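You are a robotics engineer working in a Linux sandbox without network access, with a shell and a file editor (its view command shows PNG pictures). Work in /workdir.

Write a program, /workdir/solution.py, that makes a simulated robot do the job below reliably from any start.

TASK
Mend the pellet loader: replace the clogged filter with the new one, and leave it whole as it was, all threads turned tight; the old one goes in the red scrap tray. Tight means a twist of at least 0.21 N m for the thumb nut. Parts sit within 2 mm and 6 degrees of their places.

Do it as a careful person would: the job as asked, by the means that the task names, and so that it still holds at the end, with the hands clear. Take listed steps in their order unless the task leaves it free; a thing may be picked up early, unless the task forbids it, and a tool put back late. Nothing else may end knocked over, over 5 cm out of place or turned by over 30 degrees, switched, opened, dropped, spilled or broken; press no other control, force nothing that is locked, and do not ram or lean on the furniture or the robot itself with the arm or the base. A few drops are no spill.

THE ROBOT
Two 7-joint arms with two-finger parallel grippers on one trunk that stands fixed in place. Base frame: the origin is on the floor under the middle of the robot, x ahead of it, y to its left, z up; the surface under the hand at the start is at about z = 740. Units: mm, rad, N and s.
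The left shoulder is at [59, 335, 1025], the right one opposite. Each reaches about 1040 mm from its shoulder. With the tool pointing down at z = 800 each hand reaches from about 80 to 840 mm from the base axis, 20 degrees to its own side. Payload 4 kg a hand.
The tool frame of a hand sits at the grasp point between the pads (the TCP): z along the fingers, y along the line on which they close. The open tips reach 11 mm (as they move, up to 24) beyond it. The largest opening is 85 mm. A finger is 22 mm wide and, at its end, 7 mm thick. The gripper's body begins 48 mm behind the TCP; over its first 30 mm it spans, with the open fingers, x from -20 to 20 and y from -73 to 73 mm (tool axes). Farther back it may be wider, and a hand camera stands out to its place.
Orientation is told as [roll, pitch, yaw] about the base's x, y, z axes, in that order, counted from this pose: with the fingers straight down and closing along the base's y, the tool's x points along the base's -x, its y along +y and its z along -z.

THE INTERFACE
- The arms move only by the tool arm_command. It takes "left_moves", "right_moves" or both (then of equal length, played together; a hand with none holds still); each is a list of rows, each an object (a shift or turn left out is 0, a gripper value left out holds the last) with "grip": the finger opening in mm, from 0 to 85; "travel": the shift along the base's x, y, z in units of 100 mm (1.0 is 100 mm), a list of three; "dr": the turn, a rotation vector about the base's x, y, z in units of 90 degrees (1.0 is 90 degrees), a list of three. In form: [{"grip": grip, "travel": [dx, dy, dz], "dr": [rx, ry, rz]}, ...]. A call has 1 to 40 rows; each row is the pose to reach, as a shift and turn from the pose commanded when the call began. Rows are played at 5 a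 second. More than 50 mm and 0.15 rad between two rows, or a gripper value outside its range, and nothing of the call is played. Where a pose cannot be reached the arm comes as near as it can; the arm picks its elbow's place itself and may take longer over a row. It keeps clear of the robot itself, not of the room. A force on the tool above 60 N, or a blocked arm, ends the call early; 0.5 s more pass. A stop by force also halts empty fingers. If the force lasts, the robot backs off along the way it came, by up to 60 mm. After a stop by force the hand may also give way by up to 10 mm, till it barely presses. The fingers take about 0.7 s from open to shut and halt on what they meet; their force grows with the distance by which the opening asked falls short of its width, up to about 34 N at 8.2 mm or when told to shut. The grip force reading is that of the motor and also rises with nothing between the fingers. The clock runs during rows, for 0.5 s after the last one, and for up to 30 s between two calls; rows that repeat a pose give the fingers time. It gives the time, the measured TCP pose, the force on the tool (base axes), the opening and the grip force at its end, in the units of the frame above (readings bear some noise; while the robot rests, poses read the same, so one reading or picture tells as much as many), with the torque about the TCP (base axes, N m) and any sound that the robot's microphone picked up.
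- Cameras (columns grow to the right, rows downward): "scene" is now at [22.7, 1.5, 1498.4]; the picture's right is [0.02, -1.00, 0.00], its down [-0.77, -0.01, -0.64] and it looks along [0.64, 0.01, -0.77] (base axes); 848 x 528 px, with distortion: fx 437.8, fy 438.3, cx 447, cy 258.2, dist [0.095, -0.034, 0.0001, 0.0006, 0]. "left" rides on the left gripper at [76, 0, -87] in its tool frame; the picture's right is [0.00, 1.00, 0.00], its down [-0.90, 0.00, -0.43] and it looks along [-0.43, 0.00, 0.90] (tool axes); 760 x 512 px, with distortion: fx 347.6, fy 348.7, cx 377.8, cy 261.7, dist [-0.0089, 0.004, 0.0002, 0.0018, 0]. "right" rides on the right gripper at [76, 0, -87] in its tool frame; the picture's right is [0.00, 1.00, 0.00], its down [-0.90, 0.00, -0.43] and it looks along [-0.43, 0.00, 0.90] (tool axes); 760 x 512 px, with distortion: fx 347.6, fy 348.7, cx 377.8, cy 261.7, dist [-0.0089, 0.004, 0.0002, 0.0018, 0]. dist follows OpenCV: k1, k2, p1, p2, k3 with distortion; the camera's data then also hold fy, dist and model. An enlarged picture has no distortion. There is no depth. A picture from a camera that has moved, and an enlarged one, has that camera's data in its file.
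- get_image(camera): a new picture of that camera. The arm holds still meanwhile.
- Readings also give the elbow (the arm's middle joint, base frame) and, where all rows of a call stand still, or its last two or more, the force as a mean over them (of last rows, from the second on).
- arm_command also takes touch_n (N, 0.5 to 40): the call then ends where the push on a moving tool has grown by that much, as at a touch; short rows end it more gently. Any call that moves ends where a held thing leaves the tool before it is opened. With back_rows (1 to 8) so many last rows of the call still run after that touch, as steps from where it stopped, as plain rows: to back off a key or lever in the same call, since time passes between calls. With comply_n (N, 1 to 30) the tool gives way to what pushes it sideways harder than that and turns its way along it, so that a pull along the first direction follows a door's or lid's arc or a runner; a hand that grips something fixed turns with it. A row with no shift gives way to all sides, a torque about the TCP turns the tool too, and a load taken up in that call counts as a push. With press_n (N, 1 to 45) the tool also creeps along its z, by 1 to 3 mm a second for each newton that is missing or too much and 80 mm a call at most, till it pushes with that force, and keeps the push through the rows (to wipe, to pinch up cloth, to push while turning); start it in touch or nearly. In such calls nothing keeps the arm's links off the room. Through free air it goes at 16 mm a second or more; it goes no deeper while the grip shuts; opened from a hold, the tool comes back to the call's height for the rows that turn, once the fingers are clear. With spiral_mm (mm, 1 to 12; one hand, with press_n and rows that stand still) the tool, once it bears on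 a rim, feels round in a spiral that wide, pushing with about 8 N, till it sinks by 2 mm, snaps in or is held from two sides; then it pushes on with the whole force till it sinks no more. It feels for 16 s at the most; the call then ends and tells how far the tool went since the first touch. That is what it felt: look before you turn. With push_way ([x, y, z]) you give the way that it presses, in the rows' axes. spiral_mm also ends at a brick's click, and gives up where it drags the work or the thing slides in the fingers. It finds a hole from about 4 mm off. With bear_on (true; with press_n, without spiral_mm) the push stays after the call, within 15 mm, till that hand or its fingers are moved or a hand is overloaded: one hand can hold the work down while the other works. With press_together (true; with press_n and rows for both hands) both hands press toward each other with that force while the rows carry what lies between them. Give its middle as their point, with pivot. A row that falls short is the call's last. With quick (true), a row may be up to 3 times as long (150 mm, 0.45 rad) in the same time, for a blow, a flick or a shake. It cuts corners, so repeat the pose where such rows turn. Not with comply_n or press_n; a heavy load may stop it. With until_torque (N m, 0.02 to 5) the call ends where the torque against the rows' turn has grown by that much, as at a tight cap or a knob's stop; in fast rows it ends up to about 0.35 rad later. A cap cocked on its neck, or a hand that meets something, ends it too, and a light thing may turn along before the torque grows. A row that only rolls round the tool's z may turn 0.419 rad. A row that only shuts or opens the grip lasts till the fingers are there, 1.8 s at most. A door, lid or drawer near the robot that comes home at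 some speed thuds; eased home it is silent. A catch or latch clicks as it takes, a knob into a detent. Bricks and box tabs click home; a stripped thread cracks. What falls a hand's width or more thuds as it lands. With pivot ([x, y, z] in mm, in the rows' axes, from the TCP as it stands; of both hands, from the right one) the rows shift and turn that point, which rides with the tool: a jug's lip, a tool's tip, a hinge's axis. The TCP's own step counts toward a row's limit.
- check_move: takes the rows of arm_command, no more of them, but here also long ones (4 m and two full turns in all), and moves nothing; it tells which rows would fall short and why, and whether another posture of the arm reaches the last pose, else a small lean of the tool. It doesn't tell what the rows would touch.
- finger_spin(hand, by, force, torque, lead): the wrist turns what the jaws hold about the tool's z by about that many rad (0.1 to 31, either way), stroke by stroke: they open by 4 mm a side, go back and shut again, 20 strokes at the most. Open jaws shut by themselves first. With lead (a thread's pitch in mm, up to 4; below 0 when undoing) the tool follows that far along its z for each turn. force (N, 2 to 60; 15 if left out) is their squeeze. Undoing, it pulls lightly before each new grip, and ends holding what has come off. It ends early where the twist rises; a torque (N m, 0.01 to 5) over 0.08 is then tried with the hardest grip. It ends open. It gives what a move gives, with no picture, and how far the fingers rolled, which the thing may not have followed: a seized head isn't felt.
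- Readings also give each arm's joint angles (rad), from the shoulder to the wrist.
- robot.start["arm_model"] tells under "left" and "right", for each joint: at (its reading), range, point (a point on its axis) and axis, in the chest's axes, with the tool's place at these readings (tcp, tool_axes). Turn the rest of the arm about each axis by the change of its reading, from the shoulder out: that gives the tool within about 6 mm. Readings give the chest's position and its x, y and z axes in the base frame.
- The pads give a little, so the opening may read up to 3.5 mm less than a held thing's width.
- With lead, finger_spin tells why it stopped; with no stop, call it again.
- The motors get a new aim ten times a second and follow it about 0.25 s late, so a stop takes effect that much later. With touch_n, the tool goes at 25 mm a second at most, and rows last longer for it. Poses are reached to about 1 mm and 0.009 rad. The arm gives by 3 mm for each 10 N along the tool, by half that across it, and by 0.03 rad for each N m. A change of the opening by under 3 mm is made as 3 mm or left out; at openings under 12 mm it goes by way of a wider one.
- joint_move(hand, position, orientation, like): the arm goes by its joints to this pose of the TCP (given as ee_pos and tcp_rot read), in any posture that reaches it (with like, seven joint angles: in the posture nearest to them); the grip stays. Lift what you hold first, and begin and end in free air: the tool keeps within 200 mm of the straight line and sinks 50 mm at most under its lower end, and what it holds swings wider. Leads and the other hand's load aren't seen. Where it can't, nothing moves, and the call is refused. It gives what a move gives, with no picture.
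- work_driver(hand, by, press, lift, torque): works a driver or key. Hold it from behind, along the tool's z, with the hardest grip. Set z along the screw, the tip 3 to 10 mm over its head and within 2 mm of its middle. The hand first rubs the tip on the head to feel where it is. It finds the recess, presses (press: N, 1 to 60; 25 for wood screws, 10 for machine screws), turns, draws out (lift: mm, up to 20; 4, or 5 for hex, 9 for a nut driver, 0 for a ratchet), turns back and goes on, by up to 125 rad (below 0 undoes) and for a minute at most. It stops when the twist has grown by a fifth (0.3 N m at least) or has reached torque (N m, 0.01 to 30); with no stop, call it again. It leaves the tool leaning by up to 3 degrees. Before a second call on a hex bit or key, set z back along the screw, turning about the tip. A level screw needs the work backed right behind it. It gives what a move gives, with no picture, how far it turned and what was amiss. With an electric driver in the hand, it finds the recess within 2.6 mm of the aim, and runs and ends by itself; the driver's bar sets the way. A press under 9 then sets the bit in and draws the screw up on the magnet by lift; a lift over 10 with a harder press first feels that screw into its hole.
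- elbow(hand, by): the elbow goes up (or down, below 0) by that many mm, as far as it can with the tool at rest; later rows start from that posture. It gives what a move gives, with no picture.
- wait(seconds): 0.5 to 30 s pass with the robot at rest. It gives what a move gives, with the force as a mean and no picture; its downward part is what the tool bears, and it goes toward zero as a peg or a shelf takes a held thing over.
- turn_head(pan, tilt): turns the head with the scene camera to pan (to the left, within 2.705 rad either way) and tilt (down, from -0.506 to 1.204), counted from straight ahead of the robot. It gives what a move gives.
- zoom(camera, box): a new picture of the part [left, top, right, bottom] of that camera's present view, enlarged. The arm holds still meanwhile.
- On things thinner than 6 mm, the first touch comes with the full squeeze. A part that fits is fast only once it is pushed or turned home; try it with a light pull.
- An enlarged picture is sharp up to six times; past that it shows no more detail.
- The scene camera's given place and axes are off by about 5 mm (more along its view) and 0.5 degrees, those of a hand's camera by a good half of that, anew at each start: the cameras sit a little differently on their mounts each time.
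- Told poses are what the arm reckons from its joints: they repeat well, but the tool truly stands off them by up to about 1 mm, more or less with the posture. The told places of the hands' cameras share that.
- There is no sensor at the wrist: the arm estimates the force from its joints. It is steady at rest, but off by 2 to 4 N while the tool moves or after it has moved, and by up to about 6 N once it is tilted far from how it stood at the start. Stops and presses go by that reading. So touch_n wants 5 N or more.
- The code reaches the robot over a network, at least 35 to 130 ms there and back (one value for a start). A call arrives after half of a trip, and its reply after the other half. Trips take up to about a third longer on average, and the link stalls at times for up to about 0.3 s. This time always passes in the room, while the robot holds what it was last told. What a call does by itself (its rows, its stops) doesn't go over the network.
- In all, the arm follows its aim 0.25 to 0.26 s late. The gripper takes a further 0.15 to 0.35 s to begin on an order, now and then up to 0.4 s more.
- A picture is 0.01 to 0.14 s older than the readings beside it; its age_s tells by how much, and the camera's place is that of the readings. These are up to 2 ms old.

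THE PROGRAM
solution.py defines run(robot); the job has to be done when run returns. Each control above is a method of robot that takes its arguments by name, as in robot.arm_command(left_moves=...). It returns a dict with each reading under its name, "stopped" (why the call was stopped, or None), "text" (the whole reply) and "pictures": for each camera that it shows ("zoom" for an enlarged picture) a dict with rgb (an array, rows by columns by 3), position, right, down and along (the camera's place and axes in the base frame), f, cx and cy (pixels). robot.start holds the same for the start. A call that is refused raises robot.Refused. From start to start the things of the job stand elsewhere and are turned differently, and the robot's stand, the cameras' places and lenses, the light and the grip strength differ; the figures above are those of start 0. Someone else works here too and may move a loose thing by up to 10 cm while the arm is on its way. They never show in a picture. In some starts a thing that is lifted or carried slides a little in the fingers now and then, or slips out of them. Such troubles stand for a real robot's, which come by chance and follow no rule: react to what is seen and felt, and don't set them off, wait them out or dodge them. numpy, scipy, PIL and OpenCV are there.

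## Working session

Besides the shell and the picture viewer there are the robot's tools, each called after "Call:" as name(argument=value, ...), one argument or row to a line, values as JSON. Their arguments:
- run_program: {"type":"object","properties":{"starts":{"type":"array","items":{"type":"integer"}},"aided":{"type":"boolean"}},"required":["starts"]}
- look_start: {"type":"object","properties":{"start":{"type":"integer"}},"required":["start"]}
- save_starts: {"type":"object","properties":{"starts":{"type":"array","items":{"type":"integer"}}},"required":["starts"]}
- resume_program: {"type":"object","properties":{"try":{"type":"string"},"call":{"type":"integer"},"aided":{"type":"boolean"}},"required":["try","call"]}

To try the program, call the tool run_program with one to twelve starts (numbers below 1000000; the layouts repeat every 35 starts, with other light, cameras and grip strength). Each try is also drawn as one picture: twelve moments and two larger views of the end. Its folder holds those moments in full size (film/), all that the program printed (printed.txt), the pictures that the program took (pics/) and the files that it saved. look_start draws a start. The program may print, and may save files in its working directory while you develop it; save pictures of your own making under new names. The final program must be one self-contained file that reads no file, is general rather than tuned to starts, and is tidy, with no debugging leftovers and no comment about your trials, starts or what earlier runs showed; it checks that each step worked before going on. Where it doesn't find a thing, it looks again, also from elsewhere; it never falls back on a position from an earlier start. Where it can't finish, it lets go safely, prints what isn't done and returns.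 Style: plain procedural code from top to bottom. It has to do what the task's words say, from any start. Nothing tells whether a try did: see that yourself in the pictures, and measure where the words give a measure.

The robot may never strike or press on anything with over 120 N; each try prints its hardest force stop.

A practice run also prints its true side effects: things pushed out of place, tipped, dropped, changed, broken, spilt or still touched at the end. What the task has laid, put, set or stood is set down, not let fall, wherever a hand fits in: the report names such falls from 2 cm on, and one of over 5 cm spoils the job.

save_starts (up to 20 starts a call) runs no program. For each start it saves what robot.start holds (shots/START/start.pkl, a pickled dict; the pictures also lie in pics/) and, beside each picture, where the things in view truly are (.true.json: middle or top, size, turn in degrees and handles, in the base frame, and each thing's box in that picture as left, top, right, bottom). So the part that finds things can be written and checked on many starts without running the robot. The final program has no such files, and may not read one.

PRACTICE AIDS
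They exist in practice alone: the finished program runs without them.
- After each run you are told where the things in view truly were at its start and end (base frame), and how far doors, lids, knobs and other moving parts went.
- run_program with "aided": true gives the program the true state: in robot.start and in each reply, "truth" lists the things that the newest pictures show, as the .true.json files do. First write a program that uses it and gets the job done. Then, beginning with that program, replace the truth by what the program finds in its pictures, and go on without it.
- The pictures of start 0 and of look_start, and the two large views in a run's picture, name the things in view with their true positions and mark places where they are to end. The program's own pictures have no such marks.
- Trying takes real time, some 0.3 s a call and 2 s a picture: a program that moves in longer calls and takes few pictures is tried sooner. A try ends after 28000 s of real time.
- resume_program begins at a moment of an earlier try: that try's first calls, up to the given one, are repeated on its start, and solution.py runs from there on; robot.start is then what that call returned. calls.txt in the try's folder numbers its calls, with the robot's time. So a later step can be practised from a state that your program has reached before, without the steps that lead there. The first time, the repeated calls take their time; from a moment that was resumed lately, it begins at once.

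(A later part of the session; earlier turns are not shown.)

```bash
cd /workdir && cat src/c_vision.py
```

```text
# ---------------------------------------------------------------- pictures

def project(pic, points):
    d = np.asarray(points, float) - pic["position"]
    depth = np.maximum(d @ pic["along"], 1.0)
    x, y = np.clip(d @ pic["right"] / depth, -1.5, 1.5), np.clip(d @ pic["down"] / depth, -1.5, 1.5)
    k1, k2, p1, p2, k3 = pic.get("dist", np.zeros(5))
    r = x * x + y * y
    gain = 1 + r * (k1 + r * (k2 + r * k3))
    x, y = x * gain + 2 * p1 * x * y + p2 * (r + 2 * x * x), y * gain + p1 * (r + 2 * y * y) + 2 * p2 * x * y
    return np.stack([pic["cx"] + pic["f"] * x, pic["cy"] + pic.get("fy", pic["f"]) * y], -1)


def sample(image, pixels):
    pixels = pixels.astype(np.float32)
    return cv2.remap(image, pixels[..., 0], pixels[..., 1], cv2.INTER_LINEAR)


def in_view(pic, pixels):
    return sample(pic["free"], pixels.reshape(len(pixels), -1, 2)).reshape(pixels.shape[:-1]) > 0.99


def corrected(pic, fix):
    """The picture with its camera shifted and turned by fix, given in the camera's own axes."""
    axes = np.stack([pic["right"], pic["down"], pic["along"]], 1)
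    right, down, along = (axes @ turn(fix[3:])).T
    return dict(pic, position=pic["position"] + axes @ fix[:3], right=right, down=down, along=along)


def masked(pic, points):
    """The picture without the part that these points span."""
    return dict(pic, free=cv2.fillConvexPoly(pic["free"].copy(), cv2.convexHull(project(pic, points).astype(np.int32)), 0))


def prepared(pic, point=None, axes=None, width=None):
    """Adds log colours and the mask of pixels that a hand's own fingers leave free."""
    smooth = cv2.GaussianBlur(pic["rgb"].astype(np.float32), (0, 0), 0.8)
    pic = dict(pic, log=np.log(smooth + 8), free=np.pad(np.ones_like(smooth[2:-2, 2:-2, 0]), 2))
    for low, high in gripper_boxes(width)[:9] if width else []:
        pic = masked(pic, point + np.stack(np.meshgrid(*zip(low - 0.7, high + 0.7)), -1).reshape(-1, 3) @ axes.T)
    return pic


def shade(pic, kind):
    """A picture in which things of this kind are brighter than what lies round them."""
    red, green, blue = np.moveaxis(pic["log"], -1, 0)
    if kind in ("old filter", "new filter"):
        return blue - (red + green) / 2
    if kind == "cover":
        return np.minimum(red - green, 1.5 * (green - blue))
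    if kind == "tray":
        return red - green - np.maximum(green - blue, 0)
    return -(red + green + blue) / 3


def from_above(pic, image, middle, z, half, step):
    """The level plane at height z as seen in the picture: points, values and where it is in view."""
    line = np.arange(-half, half + step / 2, step)
    x, y = np.meshgrid(middle[0] + line, middle[1] + line, indexing="ij")
    points = np.stack([x, y, np.full_like(x, z)], -1)
    pixels = project(pic, points)
    return points, sample(image, pixels), in_view(pic, pixels).astype(np.float32)


def ring_contrast(values, seen, step, inner, outer):
    """How much brighter the inner ring (radii in mm) is than the outer one, round each point."""
    line = np.arange(-int(outer[1] / step), int(outer[1] / step) + 1) * step
    radius = np.hypot(*np.meshgrid(line, line))
    means, enough = [], True
    for low, high in (inner, outer):
        kernel = ((radius >= low) & (radius <= high)).astype(np.float32)
        share = cv2.filter2D(seen, -1, kernel / kernel.sum(), borderType=cv2.BORDER_CONSTANT)
        total = cv2.filter2D(values * seen, -1, kernel / kernel.sum(), borderType=cv2.BORDER_CONSTANT)
        means.append(total / np.maximum(share, 0.01))
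        enough = enough & (share > 0.45)
    return np.where(enough, means[0] - means[1], 0).astype(np.float32)


# ---------------------------------------------------------------- fitting outlines

def rim(xy, z, face, crease=False):
    """Points of the edge between an upright wall along a counter-clockwise line and a face that looks up (1) or down (-1).

    A row holds the point, the wall's outward normal, the face's normal and whether the edge shows as a crease too."""
    along = np.gradient(xy, axis=0)
    along /= np.linalg.norm(along, axis=1, keepdims=True)
    return np.array([(x, y, z, dy, -dx, 0, 0, 0, face, crease) for (x, y), (dx, dy) in zip(xy, along)])


def ring(radius, z, face, count, crease=False, middle=(0, 0), lobes=0.0):
    """The rim of a round wall, or with a radius below zero that of a hole."""
    angle = np.linspace(0, 2 * np.pi, count, endpoint=False) * np.sign(radius)
    return rim(middle + (abs(radius) + lobes * np.cos(8 * angle))[:, None] * toward(angle)[:, :2], z, face, crease)


def plate(xy, bottom, top):
    return np.vstack([rim(xy, bottom, -1), rim(xy, top, 1)])


def lid_rims():
    rims = [ring(14.1, 63, 1, 40, True), ring(17, 60.2, 1, 40), ring(16.7, 47, -1, 40), ring(37.1, 36.1, 1, 60, True),
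            ring(-35, 0, -1, 60, True)]
    for angle in STUD_ANGLES:
        rims.append(plate(68 * toward(angle + np.linspace(0.24, 1.85, 24))[:, :2], 0.3, 4.5))
        rims.append(ring(-5.4, 5, 1, 14, True, STUD_CIRCLE * toward(angle)[:2]))
        for a, b in (((70, -12), (92, -12)), ((94, -10), (94, 10)), ((92, 12), (70, 12))):
            rims.append(plate(np.linspace(a, b, 8) @ turn(UP * angle)[:2, :2].T, 0.3, 4.5))
    return rims


RIMS = {kind: np.vstack(rims) for kind, rims in {
    "nut": [ring(13.8, 7.3, -1, 88, lobes=1.02), ring(13.7, 17.9, 1, 88, True, lobes=1.02), ring(9, 0, -1, 32, True),
            ring(-4.6, 18, 1, 20, True), ring(-4.6, 0, -1, 20, True)],
    "lid": lid_rims(),
    "cover": [ring(28.1, 8.1, -1, 90), ring(28.1, 12.5, 1, 90)],
    "old filter": [ring(28, 72, 1, 90, True), ring(-14.5, 70, 1, 50, True), ring(28, 0, -1, 40)],
    "new filter": [ring(27.9, 71.7, 1, 90), ring(27.9, 66.5, -1, 90, True), ring(-14.6, 71.8, 1, 40),
                   ring(-14.6, 68.4, -1, 40), ring(28.1, 1, -1, 60)],
    "tray": [plate(np.linspace(a, b, 30)[3:-3], 0, 35) for a, b in TRAY_SIDES]}.items()}
FAINT = {"lid": 1.2}    # grey on grey, the lid's edges stand out less than those of other things


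def outline(pic, thing):
    """The outline as the camera sees it: points in the thing's axes, their pixels, pixel normals, pixels per mm."""
    kind, at, rot = thing["kind"], thing["at"], thing["rot"]
    eye, rims = (pic["position"] - at) @ rot, RIMS[kind]
    rounds = [solid[2:] for solid in PARTS[kind]["solids"] if solid[:2] == (0, 0)]
    local, walls, faces, crease = rims[:, :3], rims[:, 3:6], rims[:, 6:9], rims[:, 9] > 0
    wall_seen, face_seen = ((eye - local) * walls).sum(1) > 0, ((eye - local) * faces).sum(1) > 0
    rows = [np.hstack([local, np.cross(UP, walls), np.where(wall_seen[:, None], faces, walls)])
            [(wall_seen != face_seen) | wall_seen & crease]]
    if kind in ("nut", "old filter") and abs(eye[2]) < np.hypot(*eye[:2]):
        for radius, bottom, top in rounds:
            for side in toward(np.arctan2(eye[1], eye[0]) + np.array([-1, 1]) * np.arccos(radius / np.hypot(*eye[:2]))):
                rows += [np.r_[radius * side + z * UP, UP, side] for z in np.arange(bottom + 1, top, radius / 10)]
    rows = np.vstack(rows)
    rays = rows[:, None, :3] + np.arange(6, 100, 3)[:, None] * eye / np.linalg.norm(eye)
    off_axis, covered = np.hypot(rays[..., 0], rays[..., 1]), np.zeros(len(rows), bool)
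    for radius, bottom, top in rounds:
        covered |= ((off_axis < radius - 1.5) & (rays[..., 2] > bottom) & (rays[..., 2] < top)).any(1)
    local, tangents, normals = np.hsplit(rows[~covered], 3)
    pixels, along, out = project(pic, at + np.array([local, local + 0.1 * tangents, local + 0.1 * normals]) @ rot.T)
    across = (along - pixels)[:, ::-1] * [-1, 1] / (np.linalg.norm(along - pixels, axis=1, keepdims=True) + 1e-9)
    across *= np.sign((across * (out - pixels)).sum(1))[:, None]
    return local, pixels, across, pic["f"] / np.linalg.norm(local.mean(0) - eye)


def edge_strength(pic, kind, pixels, across):
    """How clear an edge of this kind of thing runs through each pixel, square to its normal."""
    tint = {"nut": (-1.5, 1.5, 0), "lid": (-1.5, 1.5, 0), "old filter": (-0.5, -0.5, 1)}.get(kind)
    image, steps = pic["log"] if tint else shade(pic, kind), []
    for way in (across[:, None], across[:, None, ::-1] * [-1, 1]):
        step = sample(image, pixels - 1.2 * way) - sample(image, pixels + 1.2 * way)
        steps.append(np.abs(step.mean(2)) + np.abs(step @ tint) if tint else step)
    return np.maximum(steps[0] - 0.7 * np.abs(steps[1]), 0) * in_view(pic, pixels)


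def match(pic, thing):
    """How well the picture bears out the thing: how far edges on its outline stand out from those beside it."""
    _, pixels, across, scale = outline(pic, thing)
    offsets = 0.5 * np.arange(-13, 14)
    strength = edge_strength(pic, thing["kind"], pixels[:, None] + offsets[:, None] * across[:, None], across)
    on, beside = strength[:, np.abs(offsets) <= max(0.8, 0.45 * scale)].max(1), strength[:, np.abs(offsets) >= 3].mean(1)
    clear = ((on - beside) / (on + beside + 0.05))[in_view(pic, pixels)]
    return FAINT.get(thing["kind"], 1) * clear.sum() / max(len(clear), len(on) / 2)


def fit_edges(scene, spread, reaches):
    """Finds the unknowns that draw outlines onto edges; scene turns them into pairs of a picture and a thing."""
    spread, change = np.array(spread, float), np.zeros(len(spread))
    for reach in reaches:
        scenes = [scene((change + nudge) * spread) for nudge in np.vstack([0 * change, 0.001 * np.eye(len(change))])]
        table = []
        for (pic, thing), *nudged in zip(*scenes):
            local, pixels, across, scale = outline(pic, thing)
            count = int(max(4, 2 * reach * scale))
            offsets = 0.5 * np.arange(-count, count + 1)
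            strength = edge_strength(pic, thing["kind"], pixels[:, None] + offsets[:, None] * across[:, None], across)
            best = np.argmax(strength * (1 - 0.5 * (offsets / offsets[-1]) ** 2), 1).clip(1, 2 * count - 1)
            left, peak, right = (strength[np.arange(len(best)), best + k] for k in (-1, 0, 1))
            found = offsets[best] + 0.25 * np.clip((right - left) / np.maximum(2 * peak - left - right, 1e-6), -2, 2)
            clear = (peak > 0.03) * (peak >= np.maximum(left, right)) * np.minimum(peak / 0.12, 1)
            slopes = [((project(p, t["at"] + local @ t["rot"].T) - pixels) * across).sum(1) / 0.001 for p, t in nudged]
            table.append(np.column_stack([found, clear, np.full(len(found), scale), *slopes])[in_view(pic, pixels)])
        table = np.vstack(table)
        (found, clear, scale), slopes = table[:, :3].T, table[:, 3:]
        step, width = 0 * change, np.maximum(0.7, 0.3 * reach * scale)
        for _ in range(6):
            weight = clear / (1 + ((found - slopes @ step) / width) ** 2) ** 2 / width ** 2
            step = np.linalg.solve((slopes.T * weight) @ slopes + np.eye(len(step)), (slopes.T * weight) @ found - change)
        change += step
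    return change * spread


def moved(thing, axes, change):
    """The thing shifted along and turned about these axes; it turns about the middle of its top."""
    rot = turn(axes @ change[3:]) @ thing["rot"]
    lever = PARTS[thing["kind"]]["height"] * UP
    return dict(thing, at=thing["at"] + axes @ change[:3] + (thing["rot"] - rot) @ lever, rot=rot)


def fit(pics, thing, spread, axes=np.eye(3), reaches=(2, 1.5, 1, 1)):
    """The thing moved so that its outline fits the pictures; spread tells how freely it may shift and turn.

    Its "match" is that of the two best pictures, its "support" that of all."""
    change = fit_edges(lambda change: [(pic, moved(thing, axes, change)) for pic in pics], spread, reaches)
    seen = moved(thing, axes, change)
    matches = sorted(match(pic, seen) for pic in pics)
    return dict(seen, match=np.mean(matches[-2:]), support=np.mean(matches))


def spins(thing):
    """The thing turned about its axis in all the ways that look different."""
    period, count = {"nut": (np.pi / 4, 5), "lid": (2 * np.pi / 3, 80)}.get(thing["kind"], (0, 1))
    return [dict(thing, rot=thing["rot"] @ turn(UP * period * (k - count // 2) / count)) for k in range(count)]


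def rough_fit(pic, thing, half, axes=np.eye(3)[:, :2]):
    """Tries all shifts up to half along two axes, and all ways round, for the one with most edge under the outline."""
    def best_shift(guess, half):
        local, _, across, scale = outline(pic, guess)
        line = np.linspace(-half, half, 2 * min(int(half * scale / 1.3), 20) + 1)
        shifts = np.stack(np.meshgrid(line, line), -1).reshape(-1, 2) @ axes.T
        pixels = project(pic, (guess["at"] + local @ guess["rot"].T)[:, None] + shifts)
        scores = np.minimum(edge_strength(pic, guess["kind"], pixels, across), 0.15).sum(0)
        return dict(guess, at=guess["at"] + shifts[np.argmax(scores)], score=scores.max())

    if thing["kind"] == "lid":
        thing, half = best_shift(thing, half), 0
    return max((best_shift(guess, half) for guess in spins(thing)), key=lambda t: t["score"])


def locate(pic, thing, half, depths=(-6, 0, 6)):
    """The thing as the picture shows it within half of the guess; "off" is how far it seems out of its plane."""
    found = [fit([pic], rough_fit(pic, dict(thing, at=thing["at"] + z * UP), half), (5, 5, 3, 0, 0, 0.2)) for z in depths]
    seen = max(found, key=lambda t: t["match"])
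    ray = on_axis(seen, PARTS[thing["kind"]]["height"]) - pic["position"]
    off = ray * (seen["at"][2] - thing["at"][2]) / ray[2]
    return dict(seen, at=seen["at"] - off, off=off)


# ---------------------------------------------------------------- finding things

# Height over the foot, inner and outer ring, least contrast between them.
SPOTS = {"nut": (14, (0, 12), (18, 24), 0.25), "lid": (57, (0, 15), (21, 28), 0.25),
         "cover": (12, (0, 25), (32, 40), 0.12), "old filter": (70, (16, 27), (32, 40), 0.1),
         "new filter": (70, (16, 27), (32, 40), 0.15)}


def spots(pic, kind, middle, half, foot):
    """Places, best first, where the picture has a patch of this kind's size and colour."""
    height, inner, outer, least = SPOTS[kind]
    step = 1.5 if half < 250 else 2.5
    points, values, seen = from_above(pic, shade(pic, kind), middle, foot + height, half + outer[1], step)
    score = ring_contrast(values, seen, step, inner, outer)
    peaks = (score > least) & (score == cv2.dilate(score, np.ones((int(30 / step) | 1,) * 2)))
    peaks &= apart(points, middle) <= half
    order = np.argsort(-score[peaks])[:12]
    return [dict(thing_at(kind, p - height * UP), contrast=s) for p, s in zip(points[peaks][order], score[peaks][order])]


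def spot_tray(pic, middle, half):
    """The largest red patch taken as the tray, or None; "whole" tells whether it has the tray's size."""
    points, values, seen = from_above(pic, shade(pic, "tray"), middle, TABLE + 20, half, 2.5)
    red = cv2.morphologyEx(((values > 0.5) * seen).astype(np.uint8), cv2.MORPH_CLOSE, np.ones((5, 5)))
    count, labels, stats, _ = cv2.connectedComponentsWithStats(red)
    if count < 2 or stats[1:, cv2.CC_STAT_AREA].max() < 150:
        return None
    patch = points[labels == 1 + np.argmax(stats[1:, cv2.CC_STAT_AREA])][:, :2]
    centre, size, angle = cv2.minAreaRect(patch.astype(np.float32))
    tray = thing_at("tray", [*centre, TABLE], np.radians(angle + (90 if size[1] > size[0] else 0)))
    return dict(tray, whole=80 < min(size) < 170 and 110 < max(size) < 200)


def spot_loader(pic, middle, half):
    """The closed loader, by its three dark nuts round the dark knob: its middle, yaw and how clear it is."""
    scores = []
    for kind in ("nut", "lid"):
        height, inner, outer, _ = SPOTS[kind]
        points, values, seen = from_above(pic, shade(pic, kind), middle, PARTS[kind]["seat"] + height, half, 2.5)
        scores.append(np.sqrt(ring_contrast(values, seen, 2.5, inner, outer).clip(0.01, 2)))
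    best = (0, None, None)
    for yaw in np.radians(np.arange(-60, 60, 2)):
        total = scores[1].copy()
        for shift in np.round(toward(yaw + STUD_ANGLES)[:, :2] * STUD_CIRCLE / 2.5).astype(int):
            total *= np.roll(scores[0], -shift, (0, 1))
        index = np.unravel_index(np.argmax(total), total.shape)
        if total[index] > best[0]:
            best = (total[index], points[index] * [1, 1, 0], yaw)
    return best[1], best[2], np.sqrt(best[0])


# ---------------------------------------------------------------- finding a thing in any pose

# The shade of its patch, the patch's height on its axis, its radius, its least contrast; the step of the search.
PATCHES = {"nut": ("dark", 12, 14, 0.15, 2.0), "lid": ("dark", 52, 18, 0.15, 3.5), "cover": ("cover", 12, 24, 0.04, 3.0),
           "old filter": ("dark", 36, 34, 0.08, 4.0), "new filter": ("new filter", 36, 42, 0.012, 4.0)}


def patches(pics, kind, middle, half):
    """Points, best first, at which the pictures agree on a patch of this kind's size and colour."""
    colour, _, radius, least, _ = PATCHES[kind]
    images, heights, layers = [shade(pic, colour) for pic in pics], TABLE + np.arange(12, 160, 8), []
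    images = [np.clip(image - np.median(image) - 0.2, 0, 0.7 if colour == "dark" else 0.25) for image in images]
    for z in heights:
        planes = [from_above(pic, image, middle, z, half, 3) for pic, image in zip(pics, images)]
        contrasts = [ring_contrast(values, seen, 3, (0, radius), (radius + 3, radius + 12)) for _, values, seen in planes]
        layers.append(np.sort(contrasts, 0)[-3:].mean(0))
    score, points = np.max(layers, 0), planes[0][0]
    points[..., 2] = heights[np.argmax(layers, 0)]
    peaks = (score > least) & (score == cv2.dilate(score, np.ones((2 * radius // 3 + 2,) * 2)))
    log("patches", np.column_stack([points[peaks], score[peaks]])[np.argsort(-score[peaks])[:5]].round(2).tolist())  #D
    return points[peaks][np.argsort(-score[peaks])]


def edge_maps(pic, kind):
    """How clear an edge lies near each pixel, for sixteen directions of its normal."""
    (rows, columns), blur = pic["free"].shape, PATCHES[kind][4] / 2
    pixels = np.stack(np.meshgrid(np.arange(columns), np.arange(rows)), -1)
    maps = [edge_strength(pic, kind, pixels, np.tile(way[:2], (rows, 1))) for way in toward(np.arange(16) * np.pi / 8)]
    return np.array([cv2.GaussianBlur(cv2.dilate(np.minimum(m, 0.2), np.ones((3, 3))), (0, 0), blur) for m in maps])


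def best_shift(pics, maps, guess, shifts):
    """The guess moved by that one of the shifts which brings most edge under its outline in all the pictures."""
    scores, middle = 0, on_axis(guess, PARTS[guess["kind"]]["height"] / 2)
    for pic, edges in zip(pics, maps):
        _, pixels, across, _ = outline(pic, guess)
        way = np.round(np.arctan2(across[:, 1], across[:, 0]) * 8 / np.pi) % 16
        first = np.column_stack([way, np.round(pixels[:, ::-1])])[in_view(pic, pixels)] @ edges.strides // edges.itemsize
        jumps = np.round(project(pic, middle + shifts) - project(pic, middle)) @ [1, edges.shape[2]]
        every = first.astype(int)[::1 + len(first) // 80]
        scores = scores + edges.take(every[:, None] + jumps.astype(int), mode="clip").sum(0) / max(len(every), 30)
    return dict(guess, at=guess["at"] + shifts[np.argmax(scores)], score=scores.max())


def at_rest(thing):
    """The thing as it would rest on what is under it, if it nearly does; else None."""
    part, axis = PARTS[thing["kind"]], thing["rot"][:, 2]
    change = min((lean - lean_of(thing) for lean in part["rests"]), key=abs)
    rest = turned(thing, change * toward(np.arctan2(axis[0], -axis[1])), on_axis(thing, part["hold"]))
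    gap = lowest(rest) - floor_at(rest["at"])
    if abs(change) < (0.1 if thing["kind"] == "lid" else 0.25) and (abs(gap) < 4 or gap > 9):
        return dict(rest, at=rest["at"] - UP * gap * (gap < 4))
    return None


def pose_near(pics, maps, thing, point):
    """The pose, leaning in whatever way, in which the pictures show the thing with its patch near this point."""
    (_, height, _, _, step), rests = PATCHES[thing["kind"]], PARTS[thing["kind"]]["rests"]

    def grid(wide, high):
        return step * np.mgrid[-wide:wide + 1, -wide:wide + 1, -high:high + 1].reshape(3, -1).T

    def best(guesses, shifts, count):
        return sorted((best_shift(pics, maps, guess, shifts) for guess in guesses), key=lambda t: -t["score"])[:count]

    def leaning(leans, rise):
        for lean in leans:
            for way in np.linspace(0, 2 * np.pi, 1 + int(32 * np.sin(lean)), endpoint=False):
                rot = turn(lean * toward(way)) @ turn(UP * (way + np.pi / 2 if lean > 1 else yaw_of(thing["rot"])))
                yield {"kind": thing["kind"], "rot": rot, "at": point + rise * UP - height * rot[:, 2]}

    lying = [dict(t, at=t["at"] + UP * (floor_at(point) - lowest(t))) for t in leaning(rests, 0)]
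    propped = [t for rise in (-9, 0, 9) for t in leaning(np.arange(0, max(*rests, 1.5) + 0.1, np.pi / 16), rise * step)
               if lowest(t) > TABLE - 3 * step]
    found = []
    for guess in best(lying, grid(9, 0), 4) + best(propped, grid(6, 4), 8):
        guess = best(spins(guess), grid(1, 1), 1)[0]
        seen = fit(pics, guess, (4, 4, 4, 0.12, 0.12, 0.1), guess["rot"], (5, 4, 3, 2))
        seen = max(spins(seen), key=lambda t: sum(match(pic, t) for pic in pics)) if thing["kind"] == "nut" else seen
        seen = fit(pics, seen, (3, 3, 3, 0.1, 0.1, 0.1), seen["rot"])
        log("    pose", on_axis(seen, PARTS[seen["kind"]]["height"] / 2), lean_of(seen), lowest(seen), guess["score"], seen["match"], bool(at_rest(seen)))  #D
        if at_rest(seen):
            seen = fit(pics, at_rest(seen), (2, 2, 1, 0, 0, 0.1), reaches=(1.5, 1))
        doubt = 0.07 + (lowest(seen) < TABLE - 4)
        found.append(at_rest(seen) or dict(seen, match=seen["match"] - doubt, support=seen["support"] - doubt))
    return max(found, key=lambda t: t["support"])
```

```bash
cd /workdir && cat src/d_look.py
```

```text
# ---------------------------------------------------------------- looking

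def look(camera):
    pic = world["robot"].get_image(camera=camera)["pictures"][camera]
    if camera == "scene":
        keep(camera, pic)  #D
        return prepared(pic)
    keep(camera, pic)  #D
    return prepared(corrected(pic, world[camera]["fix"]), *tool_pose(camera), reading(camera, "grip_width"))


def view(hand, place):
    """A picture of a place from well above, or from as near to it as the hand gets."""
    use(hand)
    heading, distance = outward(hand, place), apart(place, SHOULDER[hand])
    tilt = np.clip((distance - 330) / 500, 0, 0.4)
    state = np.array([*SHOULDER[hand][:2], TABLE + 210, heading, tilt])
    state[:3] += max(distance + 74 - 360 * tilt, 330) * toward(heading)
    while not in_reach(hand, state) and apart(state, SHOULDER[hand]) > 400:
        state += [*(-15 * toward(heading)), 0, 0.02]
    cross(hand, state, 85)
    pic = look(hand)
    if miss(hand, state) > 10:
        log("TEXT unfolding after view", state, measured(hand), reading(hand, "joint angles"))  #D
        unfold(hand)
    return pic


def overview(pan=0.0, tilt=0.88):
    """A picture from the head, with both arms out of its way."""
    use("left")
    use("right")
    world["robot"].turn_head(pan=pan, tilt=tilt)
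    return look("scene")


def survey():
    """Pictures of the table, one after the other: from the head turned this way and that, then from the hands."""
    for pan, tilt in [(0, 0.88), (0.35, 0.8), (-0.35, 0.8), (0, 1.1)]:
        yield overview(pan, tilt)
    for place in AHEAD + [(0, 200, 0), (0, 0, 0), (0, -250, 0)]:
        yield view("left" if place[1] >= 0 else "right", place)


def hidden(pic, thing, cylinders):
    """Whether one of these cylinders stands in the thing's place or in the line of sight to it."""
    top = on_axis(thing, PARTS[thing["kind"]]["height"] - 5)
    way = pic["position"] - top
    level, height = gaps(top + np.outer(np.arange(0, 150, 4), way / np.linalg.norm(way)), cylinders)
    return bool(((level < 0) & (height < 0)).any())


def sight(name, pic, half):
    """The thing of this name, if the picture shows it within half of its believed place."""
    thing = things[name]
    others = spots(pic, thing["kind"], thing["at"], half, thing["at"][2]) if upright(thing) else []
    guesses = [thing] + [dict(thing, at=spot["at"]) for spot in others
                         if on_table(spot["at"]) and not hidden(pic, spot, obstacles(name))]
    for guess in sorted(guesses, key=lambda guess: apart(guess["at"], thing["at"])):
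        seen = locate(pic, guess, 12)
        log("  sight", name, seen["at"], seen["off"][2], seen["match"])  #D
        if seen["match"] > (SEEN if upright(thing) else SEEN - 0.1):
            return seen
    return None


def notice(pic, without, half=125):
    """Notes where the picture shows that another thing standing on the table has been moved."""
    for name in [name for name in homes if name != without]:
        thing = things[name]
        if thing["at"][2] < TABLE + 1 and apart(thing["at"], pic["position"]) < 400 and not thing.get("lost"):
            seen = sight(name, pic, half)
            elsewhere = seen and seen["match"] > SEEN + 0.1 and apart(seen["at"], thing["at"]) > 15
            if elsewhere and not taken_up(patch_of(seen), obstacles(name)):
                log("NOTICE", name, thing["at"], seen["at"], seen["match"])  #D
                things[name] = seen


def nearer_hand(place):
    return "left" if apart(place, SHOULDER["left"]) < max(850, apart(place, SHOULDER["right"])) else "right"


def patch_of(thing):
    return on_axis(thing, PATCHES[thing["kind"]][1])


def search(name):
    """Looks for a thing from four sides, round the place where it was last believed to be, then all over the table."""
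    thing, loader = things[name], things["housing"]["at"]
    others = obstacles(name, "housing", "tray", *[other for other in homes if things[other].get("lost")])
    farther = [loader + [x, y, 0] for x in (-240, 20) for y in (-340, 0, 340)]
    for place in [patch_of(thing)] + sorted(farther, key=lambda place: apart(place, thing["at"])):
        hand = nearer_hand(place)
        around = place + np.array([(-120, 0, 0), (0, 100, 0), (70, 0, 0), (0, -100, 0)]) @ turn(UP * outward(hand, place)).T
        pics = [view(hand, np.minimum(point, loader + [BACK, np.inf, 0])) for point in around]
        pics += thing.pop("close_ups", [])
        maps, best = [edge_maps(pic, thing["kind"]) for pic in pics], {"match": SEEN}
        for point in [p for p in patches(pics, thing["kind"], place, 270) if on_table(p) and not taken_up(p, others)][:4]:
            seen = pose_near(pics, maps, thing, point)
            log("SEARCH", name, point, on_axis(seen, PARTS[seen["kind"]]["height"] / 2), np.degrees(lean_of(seen)), seen["match"])  #D
            if seen["match"] > best["match"] and not taken_up(patch_of(seen), others):
                best = seen
            if best["match"] > SEEN + 0.08:
                break
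        if "at" in best:
            things[name] = best
            for pic in pics:
                notice(pic, name, 250)
            return
    raise Setback(f"the {name} is nowhere to be seen")


def whereabouts(name):
    if things[name].get("lost"):
        search(name)
    return things[name]


def place_loader(middle, yaw):
    world["side"] = middle[1] + SIDE
    things["housing"] = thing_at("housing", [middle[0], middle[1], TABLE], yaw)
    for name in ("lid", "cover", "old filter", "new filter"):
        homes[name] = thing_at(name, [middle[0], middle[1], PARTS[name]["seat"]], yaw)
    for name, angle in zip(NUTS, STUD_ANGLES):
        homes[name] = thing_at("nut", things["housing"]["at"] + STUD_CIRCLE * toward(yaw + angle), yaw)
        homes[name]["at"][2] = PARTS["nut"]["seat"]
    things.update({name: dict(home) for name, home in homes.items() if name != "new filter"})


def find_loader():
    """Spots the loader and makes sure of it from straight above."""
    for pic in survey():
        middle, yaw, clear = spot_loader(pic, AHEAD, 480)
        log("loader", middle, yaw, clear)  #D
        if clear > 0.3:
            middle, yaw, clear = spot_loader(view("left", middle), middle, 170)
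            log("loader", middle, yaw, clear)  #D
            if clear > 0.4:
                return place_loader(middle, yaw)
    raise Setback("the loader is nowhere to be seen")


def find_spares():
    """Finds the scrap tray and the new filter."""
    for pic in survey():
        tray = spot_tray(pic, AHEAD, 560)
        if tray and tray["whole"] and "tray" not in things:
            things["tray"] = tray
        if "new filter" not in things:
            found = [locate(pic, spot, 10, [0]) for spot in spots(pic, "new filter", AHEAD, 480, TABLE) if on_table(spot["at"])]
            log("new", [(t["at"], t["match"]) for t in found])  #D
            if found and max(t["match"] for t in found) > SEEN:
                things["new filter"] = max(found, key=lambda t: t["match"])
        if "tray" in things and "new filter" in things:
            return
    raise Setback("the scrap tray or the new filter is nowhere to be seen")


def calibrate():
    """Sees the lid from several sides, which tells how the left camera sits and where the loader truly is."""
    guess, pics = homes["lid"], []
    world["left"]["fix"] = np.zeros(6)
    out = outward("left", guess["at"])
    for askew, height in [(0, 135), (-1.5, 100), (0, 85), (1.5, 100)]:
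        state = np.array([*(guess["at"] + height * UP - 30 * toward(out + askew)), out + askew, 0])
        while not in_reach("left", state) and apart(state, SHOULDER["left"]) > 400:
            state[:3] -= 5 * toward(out)
        travel("left", state, 85)
        pics.append(look("left"))
    lids = [locate(pic, guess, 14, (-8, -4, 0, 4, 8)) for pic in pics]
    log("  lids", [(t["at"], yaw_of(t["rot"]), t["match"]) for t in lids])  #D
    rows = [np.column_stack([pic["right"], pic["down"], pic["along"], -np.eye(3)[:, :2]]) for pic in pics]
    rough = np.linalg.lstsq(np.vstack(rows), np.hstack([guess["at"] - t["at"] - t["off"] for t in lids]), rcond=None)[0]
    rough = np.r_[rough[:3], 0, 0, 0, guess["at"][:2] + rough[3:], np.median([yaw_of(lid["rot"]) for lid in lids])]

    def scene(change):
        x = rough + change
        return [(corrected(pic, x[:6]), thing_at("lid", [x[6], x[7], guess["at"][2]], x[8])) for pic in pics]

    change = fit_edges(scene, (2, 2, 2, 0.006, 0.006, 0.006, 2, 2, 0.02), (2, 1.5, 1, 1, 1))
    found, agreement = rough + change, np.mean([match(*pair) for pair in scene(change)])
    log("calibrated", rough, found, agreement)  #D
    if agreement < SEEN - 0.07 or np.abs(found[:3]).max() > 15:
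        raise Setback("the views of the lid do not agree")
    world["left"]["fix"] = found[:6]
    place_loader(found[6:8], found[8])


def check_hold(hand, pic):
    """Notes how the held thing now sits in the fingers, and gives how far it has slid."""
    pose, axes = held_pose(hand), turn(UP * measured(hand)[3])
    firm = fit([pic], rough_fit(pic, pose, 2.5, axes[:, :2] * [1, 0.5]), (3, 1, 0.3, 0, 0.007, 0.1), axes)
    slid = fit([pic], rough_fit(pic, dict(pose, at=pose["at"] - 7 * UP), 12, axes[:, ::2]), (3, 1, 3, 0, 0.07, 0.1), axes)
    sunk = slid["at"][2] < pose["at"][2] - 1.5
    seen = slid if slid["match"] > firm["match"] + (0.12 if sunk or firm["match"] < SEEN else 0.3) else firm
    log("hold", pose["name"], (seen["at"] - pose["at"]) @ axes, Rotation.from_matrix(axes.T @ seen["rot"] @ pose["rot"].T @ axes).as_rotvec(), [round(t["match"], 2) for t in (firm, slid)], seen["at"])  #D
    if seen["match"] < SEEN:
        return np.inf
    hold(hand, pose["name"], seen)
    return np.linalg.norm(seen["at"] - pose["at"])
```

```bash
cd /workdir && sed -n 1,340p src/e_task.py
```

```text
# ---------------------------------------------------------------- taking and setting down

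TILTS = (0, 0.1, 0.2, 0.28, 0.35, 0.45, 0.55, 0.65, 0.75)
LEAST_TILT, MOST_TILT = -0.55, 0.8
HOVER = 45.0

# A grip is a heading, a tilt, the pinch point in the thing's axes, and the thing's width there.


def opening(width):
    return min(width + 20, 85)


def usual_grip(thing, heading, tilt):
    return heading, tilt, PARTS[thing["kind"]]["hold"] * UP, PARTS[thing["kind"]]["width"]


def pinch_state(thing, heading, tilt, point=None):
    x, y, z = on_axis(thing, PARTS[thing["kind"]]["hold"]) if point is None else thing["at"] + thing["rot"] @ point
    return np.array([x, y, max(z, floor_at(thing["at"]) + 1 + 7 * np.cos(tilt) + 11 * abs(np.sin(tilt))), heading, tilt])


def tries_at(state):
    return sum(np.linalg.norm((state - other) * [1, 1, 1, 30, 50]) < 12 for other in world["tried"])


def grip_cost(hand, thing, grip, body, cylinders):
    """How awkward it is to have the fingers round the thing in this way; infinite where they cannot be."""
    state, loader = pinch_state(thing, *grip[:3]), things["housing"]["at"]
    rise = max(HOVER, STUD_TOP + 10 - lowest(thing) if apart(state, loader) < 60 else 0)
    room = room_round(state, body, cylinders) if in_reach(hand, state) and in_reach(hand, raised(state, rise)) else 0
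    if room < 1:
        return np.inf
    behind = max(0, (state[0] + body @ tool_axes(state)[0]).max() - loader[0] - BACK)
    return 2 * abs(grip[1]) + 2 * tries_at(state) + 0.3 * abs(wrap(grip[0] - outward(hand, state))) + (16 - room) / 6 + behind / 40


def plan(hand, name, target=None, tilts=TILTS):
    """The best grip for an upright thing, with which it can also be put at the target."""
    thing, best = things[name], (np.inf, None)
    body, cylinders = body_points(opening(PARTS[thing["kind"]]["width"])), obstacles(name)

    def costs_at(pose, headings, tilt):
        return np.array([grip_cost(hand, pose, usual_grip(pose, heading, tilt), body, cylinders)
                         if abs(wrap(heading - outward(hand, pose["at"]))) < 2.2 - 1.5 * tilt else np.inf for heading in headings])

    headings = outward(hand, thing["at"]) + np.arange(-2.1, 2.2, 0.15)
    for tilt in tilts:
        if 2 * tilt > best[0]:
            break
        costs = costs_at(thing, headings, tilt)
        if target and np.isfinite(costs).any():
            there = costs_at(target, headings + wrap(yaw_of(target["rot"] @ thing["rot"].T)), tilt)
            costs += there if thing["kind"] in ("lid", "cover") else there.min()
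        if costs.min() < best[0]:
            best = (costs.min(), usual_grip(thing, headings[np.argmin(costs)], tilt))
    return best[1]


def setting_tilt(held, tilt):
    """The tilt at which a held thing is set down as nearly upright as it can rest, and how far it then leans."""
    if abs(held["rot"][1, 2]) > 0.7:
        return tilt, np.pi / 2
    for lean in PARTS[held["kind"]]["rests"]:
        for wanted in wrap(upright_tilt(held) + np.array([-lean, lean])):
            if LEAST_TILT - 0.33 < wanted < MOST_TILT + 0.33:
                return np.clip(wanted, LEAST_TILT, MOST_TILT), lean
    return np.clip(upright_tilt(held), LEAST_TILT, MOST_TILT), np.pi


def on_edge(lid, state):
    """For an overturned lid held by a lug: whether its underside faces the camera (1) or not (-1), and the tilt that
    swings it a little past upright."""
    side = np.sign((on_axis(lid, -83) - state[:3]) @ toward(state[3]))
    return side, state[4] - side * (lean_of(lid) - 1.3)


def handles(thing):
    """Where a thing can be pinched: a point in its axes, its width there, and the line across it unless it is round."""
    kind, part = thing["kind"], PARTS[thing["kind"]]
    if overturned(thing):
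        lug = max(STUD_ANGLES, key=lambda angle: thing["rot"][2] @ toward(angle))
        return [(83 * toward(lug) + 2.5 * UP, 24, toward(lug + np.pi / 2))]
    if kind == "cover" and lean_of(thing) > 0.8:
        return [(10 * UP, 56, None)]
    ends = [] if kind in ("lid", "cover") else [(part["height"] / 2 * UP, part["height"], UP)]
    return [(part["hold"] * UP, part["width"], None)] + ends


def righting_plan(hand, name, thing):
    """The best grip for a thing that lies in any way, and how far it will lean once it has been set down again."""
    axis, out = thing["rot"][:, 2], outward(hand, thing["at"])
    cylinders, best = obstacles(name), (np.inf, None, np.inf)
    for point, width, across in handles(thing):
        body, by_knob = body_points(opening(width)), across is None and point[2] > 20 and width < 40
        for heading in out + wrap(np.arctan2(axis[1], axis[0]) - out + np.arange(24) * np.pi / 12):
            for tilt in np.linspace(LEAST_TILT, MOST_TILT, 16):
                grip, held = (heading, tilt, point, width), dict(thing, rot=tool_axes([0, 0, 0, heading, tilt]).T @ thing["rot"])
                square = abs(held["rot"][1, 2]) < 0.11 if across is None else abs(held["rot"][1] @ across) > 0.96
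                if not square or by_knob and abs(upright_tilt(held)) > 0.76:
                    continue
                if overturned(thing):
                    wanted = on_edge(thing, pinch_state(thing, *grip[:3]))[1]
                    cost, left = 6 * max(0, wanted - MOST_TILT, LEAST_TILT - wanted), 0
                else:
                    last_tilt, left = setting_tilt(held, tilt)
                    cost = 4 * left + 5 * abs(abs(wrap(upright_tilt(held) - last_tilt)) - left) * (across is None)
                if cost + 2 * abs(tilt) < best[0]:
                    cost += grip_cost(hand, thing, grip, body, cylinders) + 8 * (not handy(hand, pinch_state(thing, *grip[:3])))
                    best = min(best, (cost, grip, left), key=lambda option: option[0])
    return best[1:]


def hover_and_see(hand, name, grip):
    """Goes over a thing and looks at it; tells whether it is where it was believed to be."""
    thing = things[name]
    use(hand)
    travel(hand, raised(pinch_state(thing, *grip[:3]), HOVER), opening(grip[3]))
    pic = look(hand)
    notice(pic, name)
    seen = sight(name, pic, 30)
    if seen is None:
        things[name] = dict(thing, lost=True, close_ups=[pic])
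        return False
    log("seen", name, seen["at"], yaw_of(seen["rot"]), seen["match"])  #D
    if hand == "right" and thing["at"][2] > TABLE + 5:
        # The thing's place is known from the left camera, so this tells how the right one sits.
        world[hand]["fix"][:3] += np.array([pic["right"], pic["down"], pic["along"]]) @ (thing["at"] - seen["at"] - seen["off"])
        return True
    things[name] = seen
    return apart(seen["at"], thing["at"]) < 12


def take(hand, name, grip):
    """Tries to grip a thing, which is looked at twice on the way; tells whether the hand holds it."""
    world["tried"].append(pinch_state(things[name], *grip[:3]))
    if not hover_and_see(hand, name, grip):
        return False
    thing, state = things[name], pinch_state(things[name], *grip[:3])
    play(hand, [raised(state, HOVER - 5)] + line(raised(state, HOVER - 5), state, 15) + [state])
    seen = locate(look(hand), thing, 6, (-3, 0, 3))
    log("between", name, seen["at"] - thing["at"], measured(hand) - state, seen["off"][2], seen["match"])  #D
    if miss(hand, state) < 3.5 and (seen["match"] > SEEN and apart(seen["at"], thing["at"]) < 6 or not upright(thing)):
        set_grip(hand, 0)
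        if abs(reading(hand, "grip_width") - grip[3]) < 4:
            hold(hand, name, thing)
            world[hand]["held"]["at"][1] -= (thing["at"] + thing["rot"] @ grip[2] - tool_pose(hand)[0]) @ tool_pose(hand)[1][:, 1]
            return True
        log("TEXT width", reading(hand, "grip_width"), grip)  #D
        set_grip(hand, opening(grip[3]))
    move(hand, raised(state, HOVER), 25)
    things[name] = dict(thing, lost=True)
    return False


def let_go(hand):
    """Takes the load off the held thing, opens and draws up."""
    state, width = world[hand]["state"].copy(), world[hand]["held"]["width"]
    state[2] = measured(hand)[2] - 0.5
    move(hand, state)
    put_away(hand)
    set_grip(hand, opening(width))
    move(hand, raised(state, HOVER), 25)


def free_places(hand, near):
    """Free places on the table for the held thing that are well within reach, those near a point first."""
    held, loader = world[hand]["held"], things["housing"]["at"]
    radius = max(np.hypot(x, y) + r for x, y, r, _, _ in PARTS[held["kind"]]["solids"])
    x, y = np.meshgrid(np.arange(-300, BACK - 80 - radius, 10), np.arange(-400, 450, 10))
    places = loader + np.column_stack([x.ravel(), y.ravel(), 0 * x.ravel()])
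    level, height = gaps(places, obstacles(held["name"]))
    room = (level - radius - np.where(height < -32, 65, 45)).min(1)
    for blocked in world["blocked"]:
        room = np.minimum(room, apart(places, blocked) - 2 * radius - 50)
    beyond = np.maximum(np.abs(apart(places, SHOULDER["left"]) - 510) - 170, apart(places, SHOULDER[hand]) - 760)
    order = np.argsort(apart(places, near) + 20 * np.maximum(-room, 0) + 20 * np.maximum(beyond, 0))
    return places[np.r_[order[:10], order[10:800:10]]]


def parking_state(hand, near):
    """The state in which the hand sets its load down on a free place: upright, or so that it can be righted next."""
    held = world[hand]["held"]
    tilt, lean = setting_tilt(held, near[4])
    body, cylinders, makeshift = body_points(opening(held["width"])), obstacles(held["name"]), []
    for place in free_places(hand, near):
        out = outward(hand, place)
        wanted = 0 if held["kind"] == "nut" else np.clip(wrap(near[3] - out), -1.5, 1.5)
        for askew in sorted(wanted + np.arange(-4, 4, 0.25), key=lambda askew: abs(askew - wanted)):
            state = np.array([*place, out + askew, tilt])
            pose = dict(held, at=tool_axes(state) @ held["at"], rot=tool_axes(state) @ held["rot"])
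            state[:3] -= [*on_axis(pose, PARTS[held["kind"]]["height"] / 2)[:2], lowest(pose)]
            pose["at"] = pose["at"] + state[:3]
            if abs(askew) > 2.1 or not in_reach(hand, state) or room_round(raised(state, 5), body, cylinders) < 10:
                continue
            makeshift.append(state)
            if handy(hand, state) and handy(hand, raised(state, HOVER)):
                if lean == 0 or righting_plan("left", held["name"], pose)[1] < lean:
                    return state
    if makeshift:
        return makeshift[0]
    raise Setback(f"there is no free place for the {held['name']}")


def set_down(hand, state):
    """Lowers the held thing to this state and on till it bears, and lets go."""
    name = world[hand]["held"]["name"]
    for depth in range(4, 24, 4):
        play(hand, line(world[hand]["state"], raised(state, 8), 15) * (depth == 4)
             + line(raised(state, 12 - depth), raised(state, -depth), 5))
        if measured(hand)[2] > state[2] - depth + 1.8:
            break
    log("set down", held_pose(hand)["at"], lowest(held_pose(hand)), np.degrees(lean_of(held_pose(hand))))  #D
    if measured(hand)[2] > state[2] + 14:
        world["blocked"].append(state)
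        raise Setback(f"something is under the {name}")
    let_go(hand)
    things[name]["at"][2] += floor_at(state[:3]) - lowest(things[name])
    things[name] = sight(name, look(hand), 30) or dict(things[name], lost=True)


def turn_over(hand):
    """Swings the lid, which hangs from one lug, on edge, stands it on a free place and leads it over onto its underside."""
    start = world[hand]["state"]
    side, tilt = on_edge(held_pose(hand), start)
    tilt, way = np.clip(tilt, LEAST_TILT, MOST_TILT), side * toward(start[3])
    flat = thing_at("lid", start[:3] - 83 * way, np.arctan2(way[1], way[0]))
    hold(hand, "lid", turned(flat, 2.1 * np.cross(way, UP), start[:3]))
    body, cylinders = body_points(44), obstacles("lid")
    for place in free_places(hand, start):
        for heading in outward(hand, place) + np.array([0, 0.5, -0.5, 1, -1, 1.5, -1.5, 2, -2]):
            way = side * toward(heading)
            arc = [np.array([*(place - 68 * way + 145 * (np.sin(angle) * way + np.cos(angle) * UP)), heading, tilt])
                   for angle in np.linspace(-0.2, 1.46, 20)]
            if all(handy(hand, state) and room_round(state, body, cylinders) > 10 for state in [raised(arc[0], HOVER), *arc]):
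                travel(hand, raised(arc[0], HOVER))
                look(hand)  #D
                play(hand, line(world[hand]["state"], arc[0], 10) + arc[:13])
                log("turning over", place, way, measured(hand) - arc[12], reading(hand, "contact_force"))  #D
                if measured(hand)[2] < arc[12][2] + 5:
                    play(hand, arc[13:])
                hold(hand, "lid", thing_at("lid", place, np.arctan2(way[1], way[0])))
                return let_go(hand)
    raise Setback("there is no room to turn the lid over")


def park(hand):
    """Sets the held thing down on a free place nearby."""
    if overturned(held_pose(hand)):
        return turn_over(hand)
    start, name = world[hand]["state"], world[hand]["held"]["name"]
    state = parking_state(hand, start)
    for _ in range(4):
        travel(hand, raised(state, 36))
        pic = look(hand)
        check_hold(hand, pic)
        notice(pic, name)
        last, state = state, parking_state(hand, start)
        if np.linalg.norm((state - last) * [1, 1, 0, 50, 50]) < 22:
            return set_down(hand, state)
    raise Setback(f"there is no free place for the {name}")


def raking_plan(name):
    """A hand, and the states between which its shut fingers can push a thing into the open."""
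    points, body, others, everything = surface(things[name]), body_points(0), obstacles(name), obstacles()
    middle, options = np.r_[points.mean(0)[:2], floor_at(points[0]) + 6], []
    for way in toward(np.arange(24) * np.pi / 12):
        room = [min(gaps(points + far * way, others[others[:, 4] < TABLE + 50])[0].min(), 40) for far in (0, 15, 30, 45)]
        if min(room) > min(room[0], 0) - 2:
            options += [(20 * abs(tilt) + 0.2 * apart(middle + 45 * way, SHOULDER[hand]) - room[-1], hand, way, tilt)
                        for hand in SHOULDER for tilt in np.linspace(LEAST_TILT, MOST_TILT, 8)]
    for _, hand, way, tilt in sorted(options, key=lambda option: option[0]):
        for heading in outward(hand, middle) + np.array(sorted(np.arange(-2, 2.1, 0.25), key=abs)):
            touch = np.array([*(middle + 11 * abs(np.sin(tilt)) * UP), heading, tilt])
            touch[:3] -= 7.5 * tool_axes(touch)[:, 2] + (((middle - points) @ way).max() + 10) * way
            end = touch + [*(45 * way), 0, 0]
            if in_reach(hand, end) and all(room_round(state, body, others, sideways=True) > 1 for state in line(end, touch, 15) + [end]):
                for start in (touch - [*(run_up * way), 0, 0] for run_up in (8, 20, 32)):
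                    reached = in_reach(hand, start) and in_reach(hand, raised(start, HOVER))
                    if reached and not tries_at(start) and room_round(start, body, everything) > 1:
                        return hand, start, end
    raise Setback(f"there is no way to get the fingers to the {name}")


def rake(name):
    """Pushes a thing that the fingers cannot get round, or cannot lift, into the open."""
    things[name] = dict(things[name], lost=True)
    hand, start, end = raking_plan(name)
    log("RAKE", name, hand, start, end)  #D
    world["tried"].append(start)
    use(hand)
    travel(hand, raised(start, HOVER), 0)
    play(hand, line(world[hand]["state"], start, 12) + line(start, end, 6))
    log("raked", measured(hand) - end, reading(hand, "contact_force"))  #D
    play(hand, line(end, start, 12) + line(start, raised(start, HOVER), 25))


def fetch(hand, name, target=None, tilts=TILTS):
    """Takes a thing so that it can be put at the target; if need be it is first stood up or brought nearer."""
    for _ in range(10):
        thing = whereabouts(name)
        if roofed(name):
            rake(name)
            continue
        grip = plan(hand, name, target, tilts) if upright(thing) else None
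        if grip:
            if take(hand, name, grip):
                return
            continue
        helper, grip = "left", righting_plan("left", name, thing)[0]
        if grip is None:
            helper, grip = "right", righting_plan("right", name, thing)[0]
        log("RIGHTING", name, helper, grip)  #D
        if grip is None:
            rake(name)
        elif take(helper, name, grip):
            park(helper)
            things[name]["lost"] = True
    raise Setback(f"the {name} could not be gripped")


def lower_into_place(name, heading, holds=lambda state: True):
    """Brings the held part over its place and lowers it, trying a little to each side where it bears too early."""
    home, part = homes[name], PARTS[homes[name]["kind"]]
    over = np.array([*home["at"][:2], part["entry"]])
    travel("left", carrying_state("left", over + UP * max(10, STUD_TOP + 8 - part["entry"]), heading))
    shifts = [np.zeros(3)] + [r * toward(a) for r, n in ((2, 6), (4, 10)) for a in np.linspace(0, 2 * np.pi, n, endpoint=False)]
    for shift in shifts:
        if check_hold("left", look("left")) > 4.5:
            raise Setback(f"the {name} has shifted in the fingers")
        if name == "lid":
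            heading = measured("left")[3] + wrap(yaw_of(home["rot"] @ held_pose("left")["rot"].T), 2 * np.pi / 3)
        state = carrying_state("left", over + shift, heading)
        if not in_reach("left", state, REACH + 14):
            break
        move("left", raised(state, 4), 15)
        state -= (measured("left") - raised(state, 4)) * [0.7, 0.7, 0, 0.7, 0]
```

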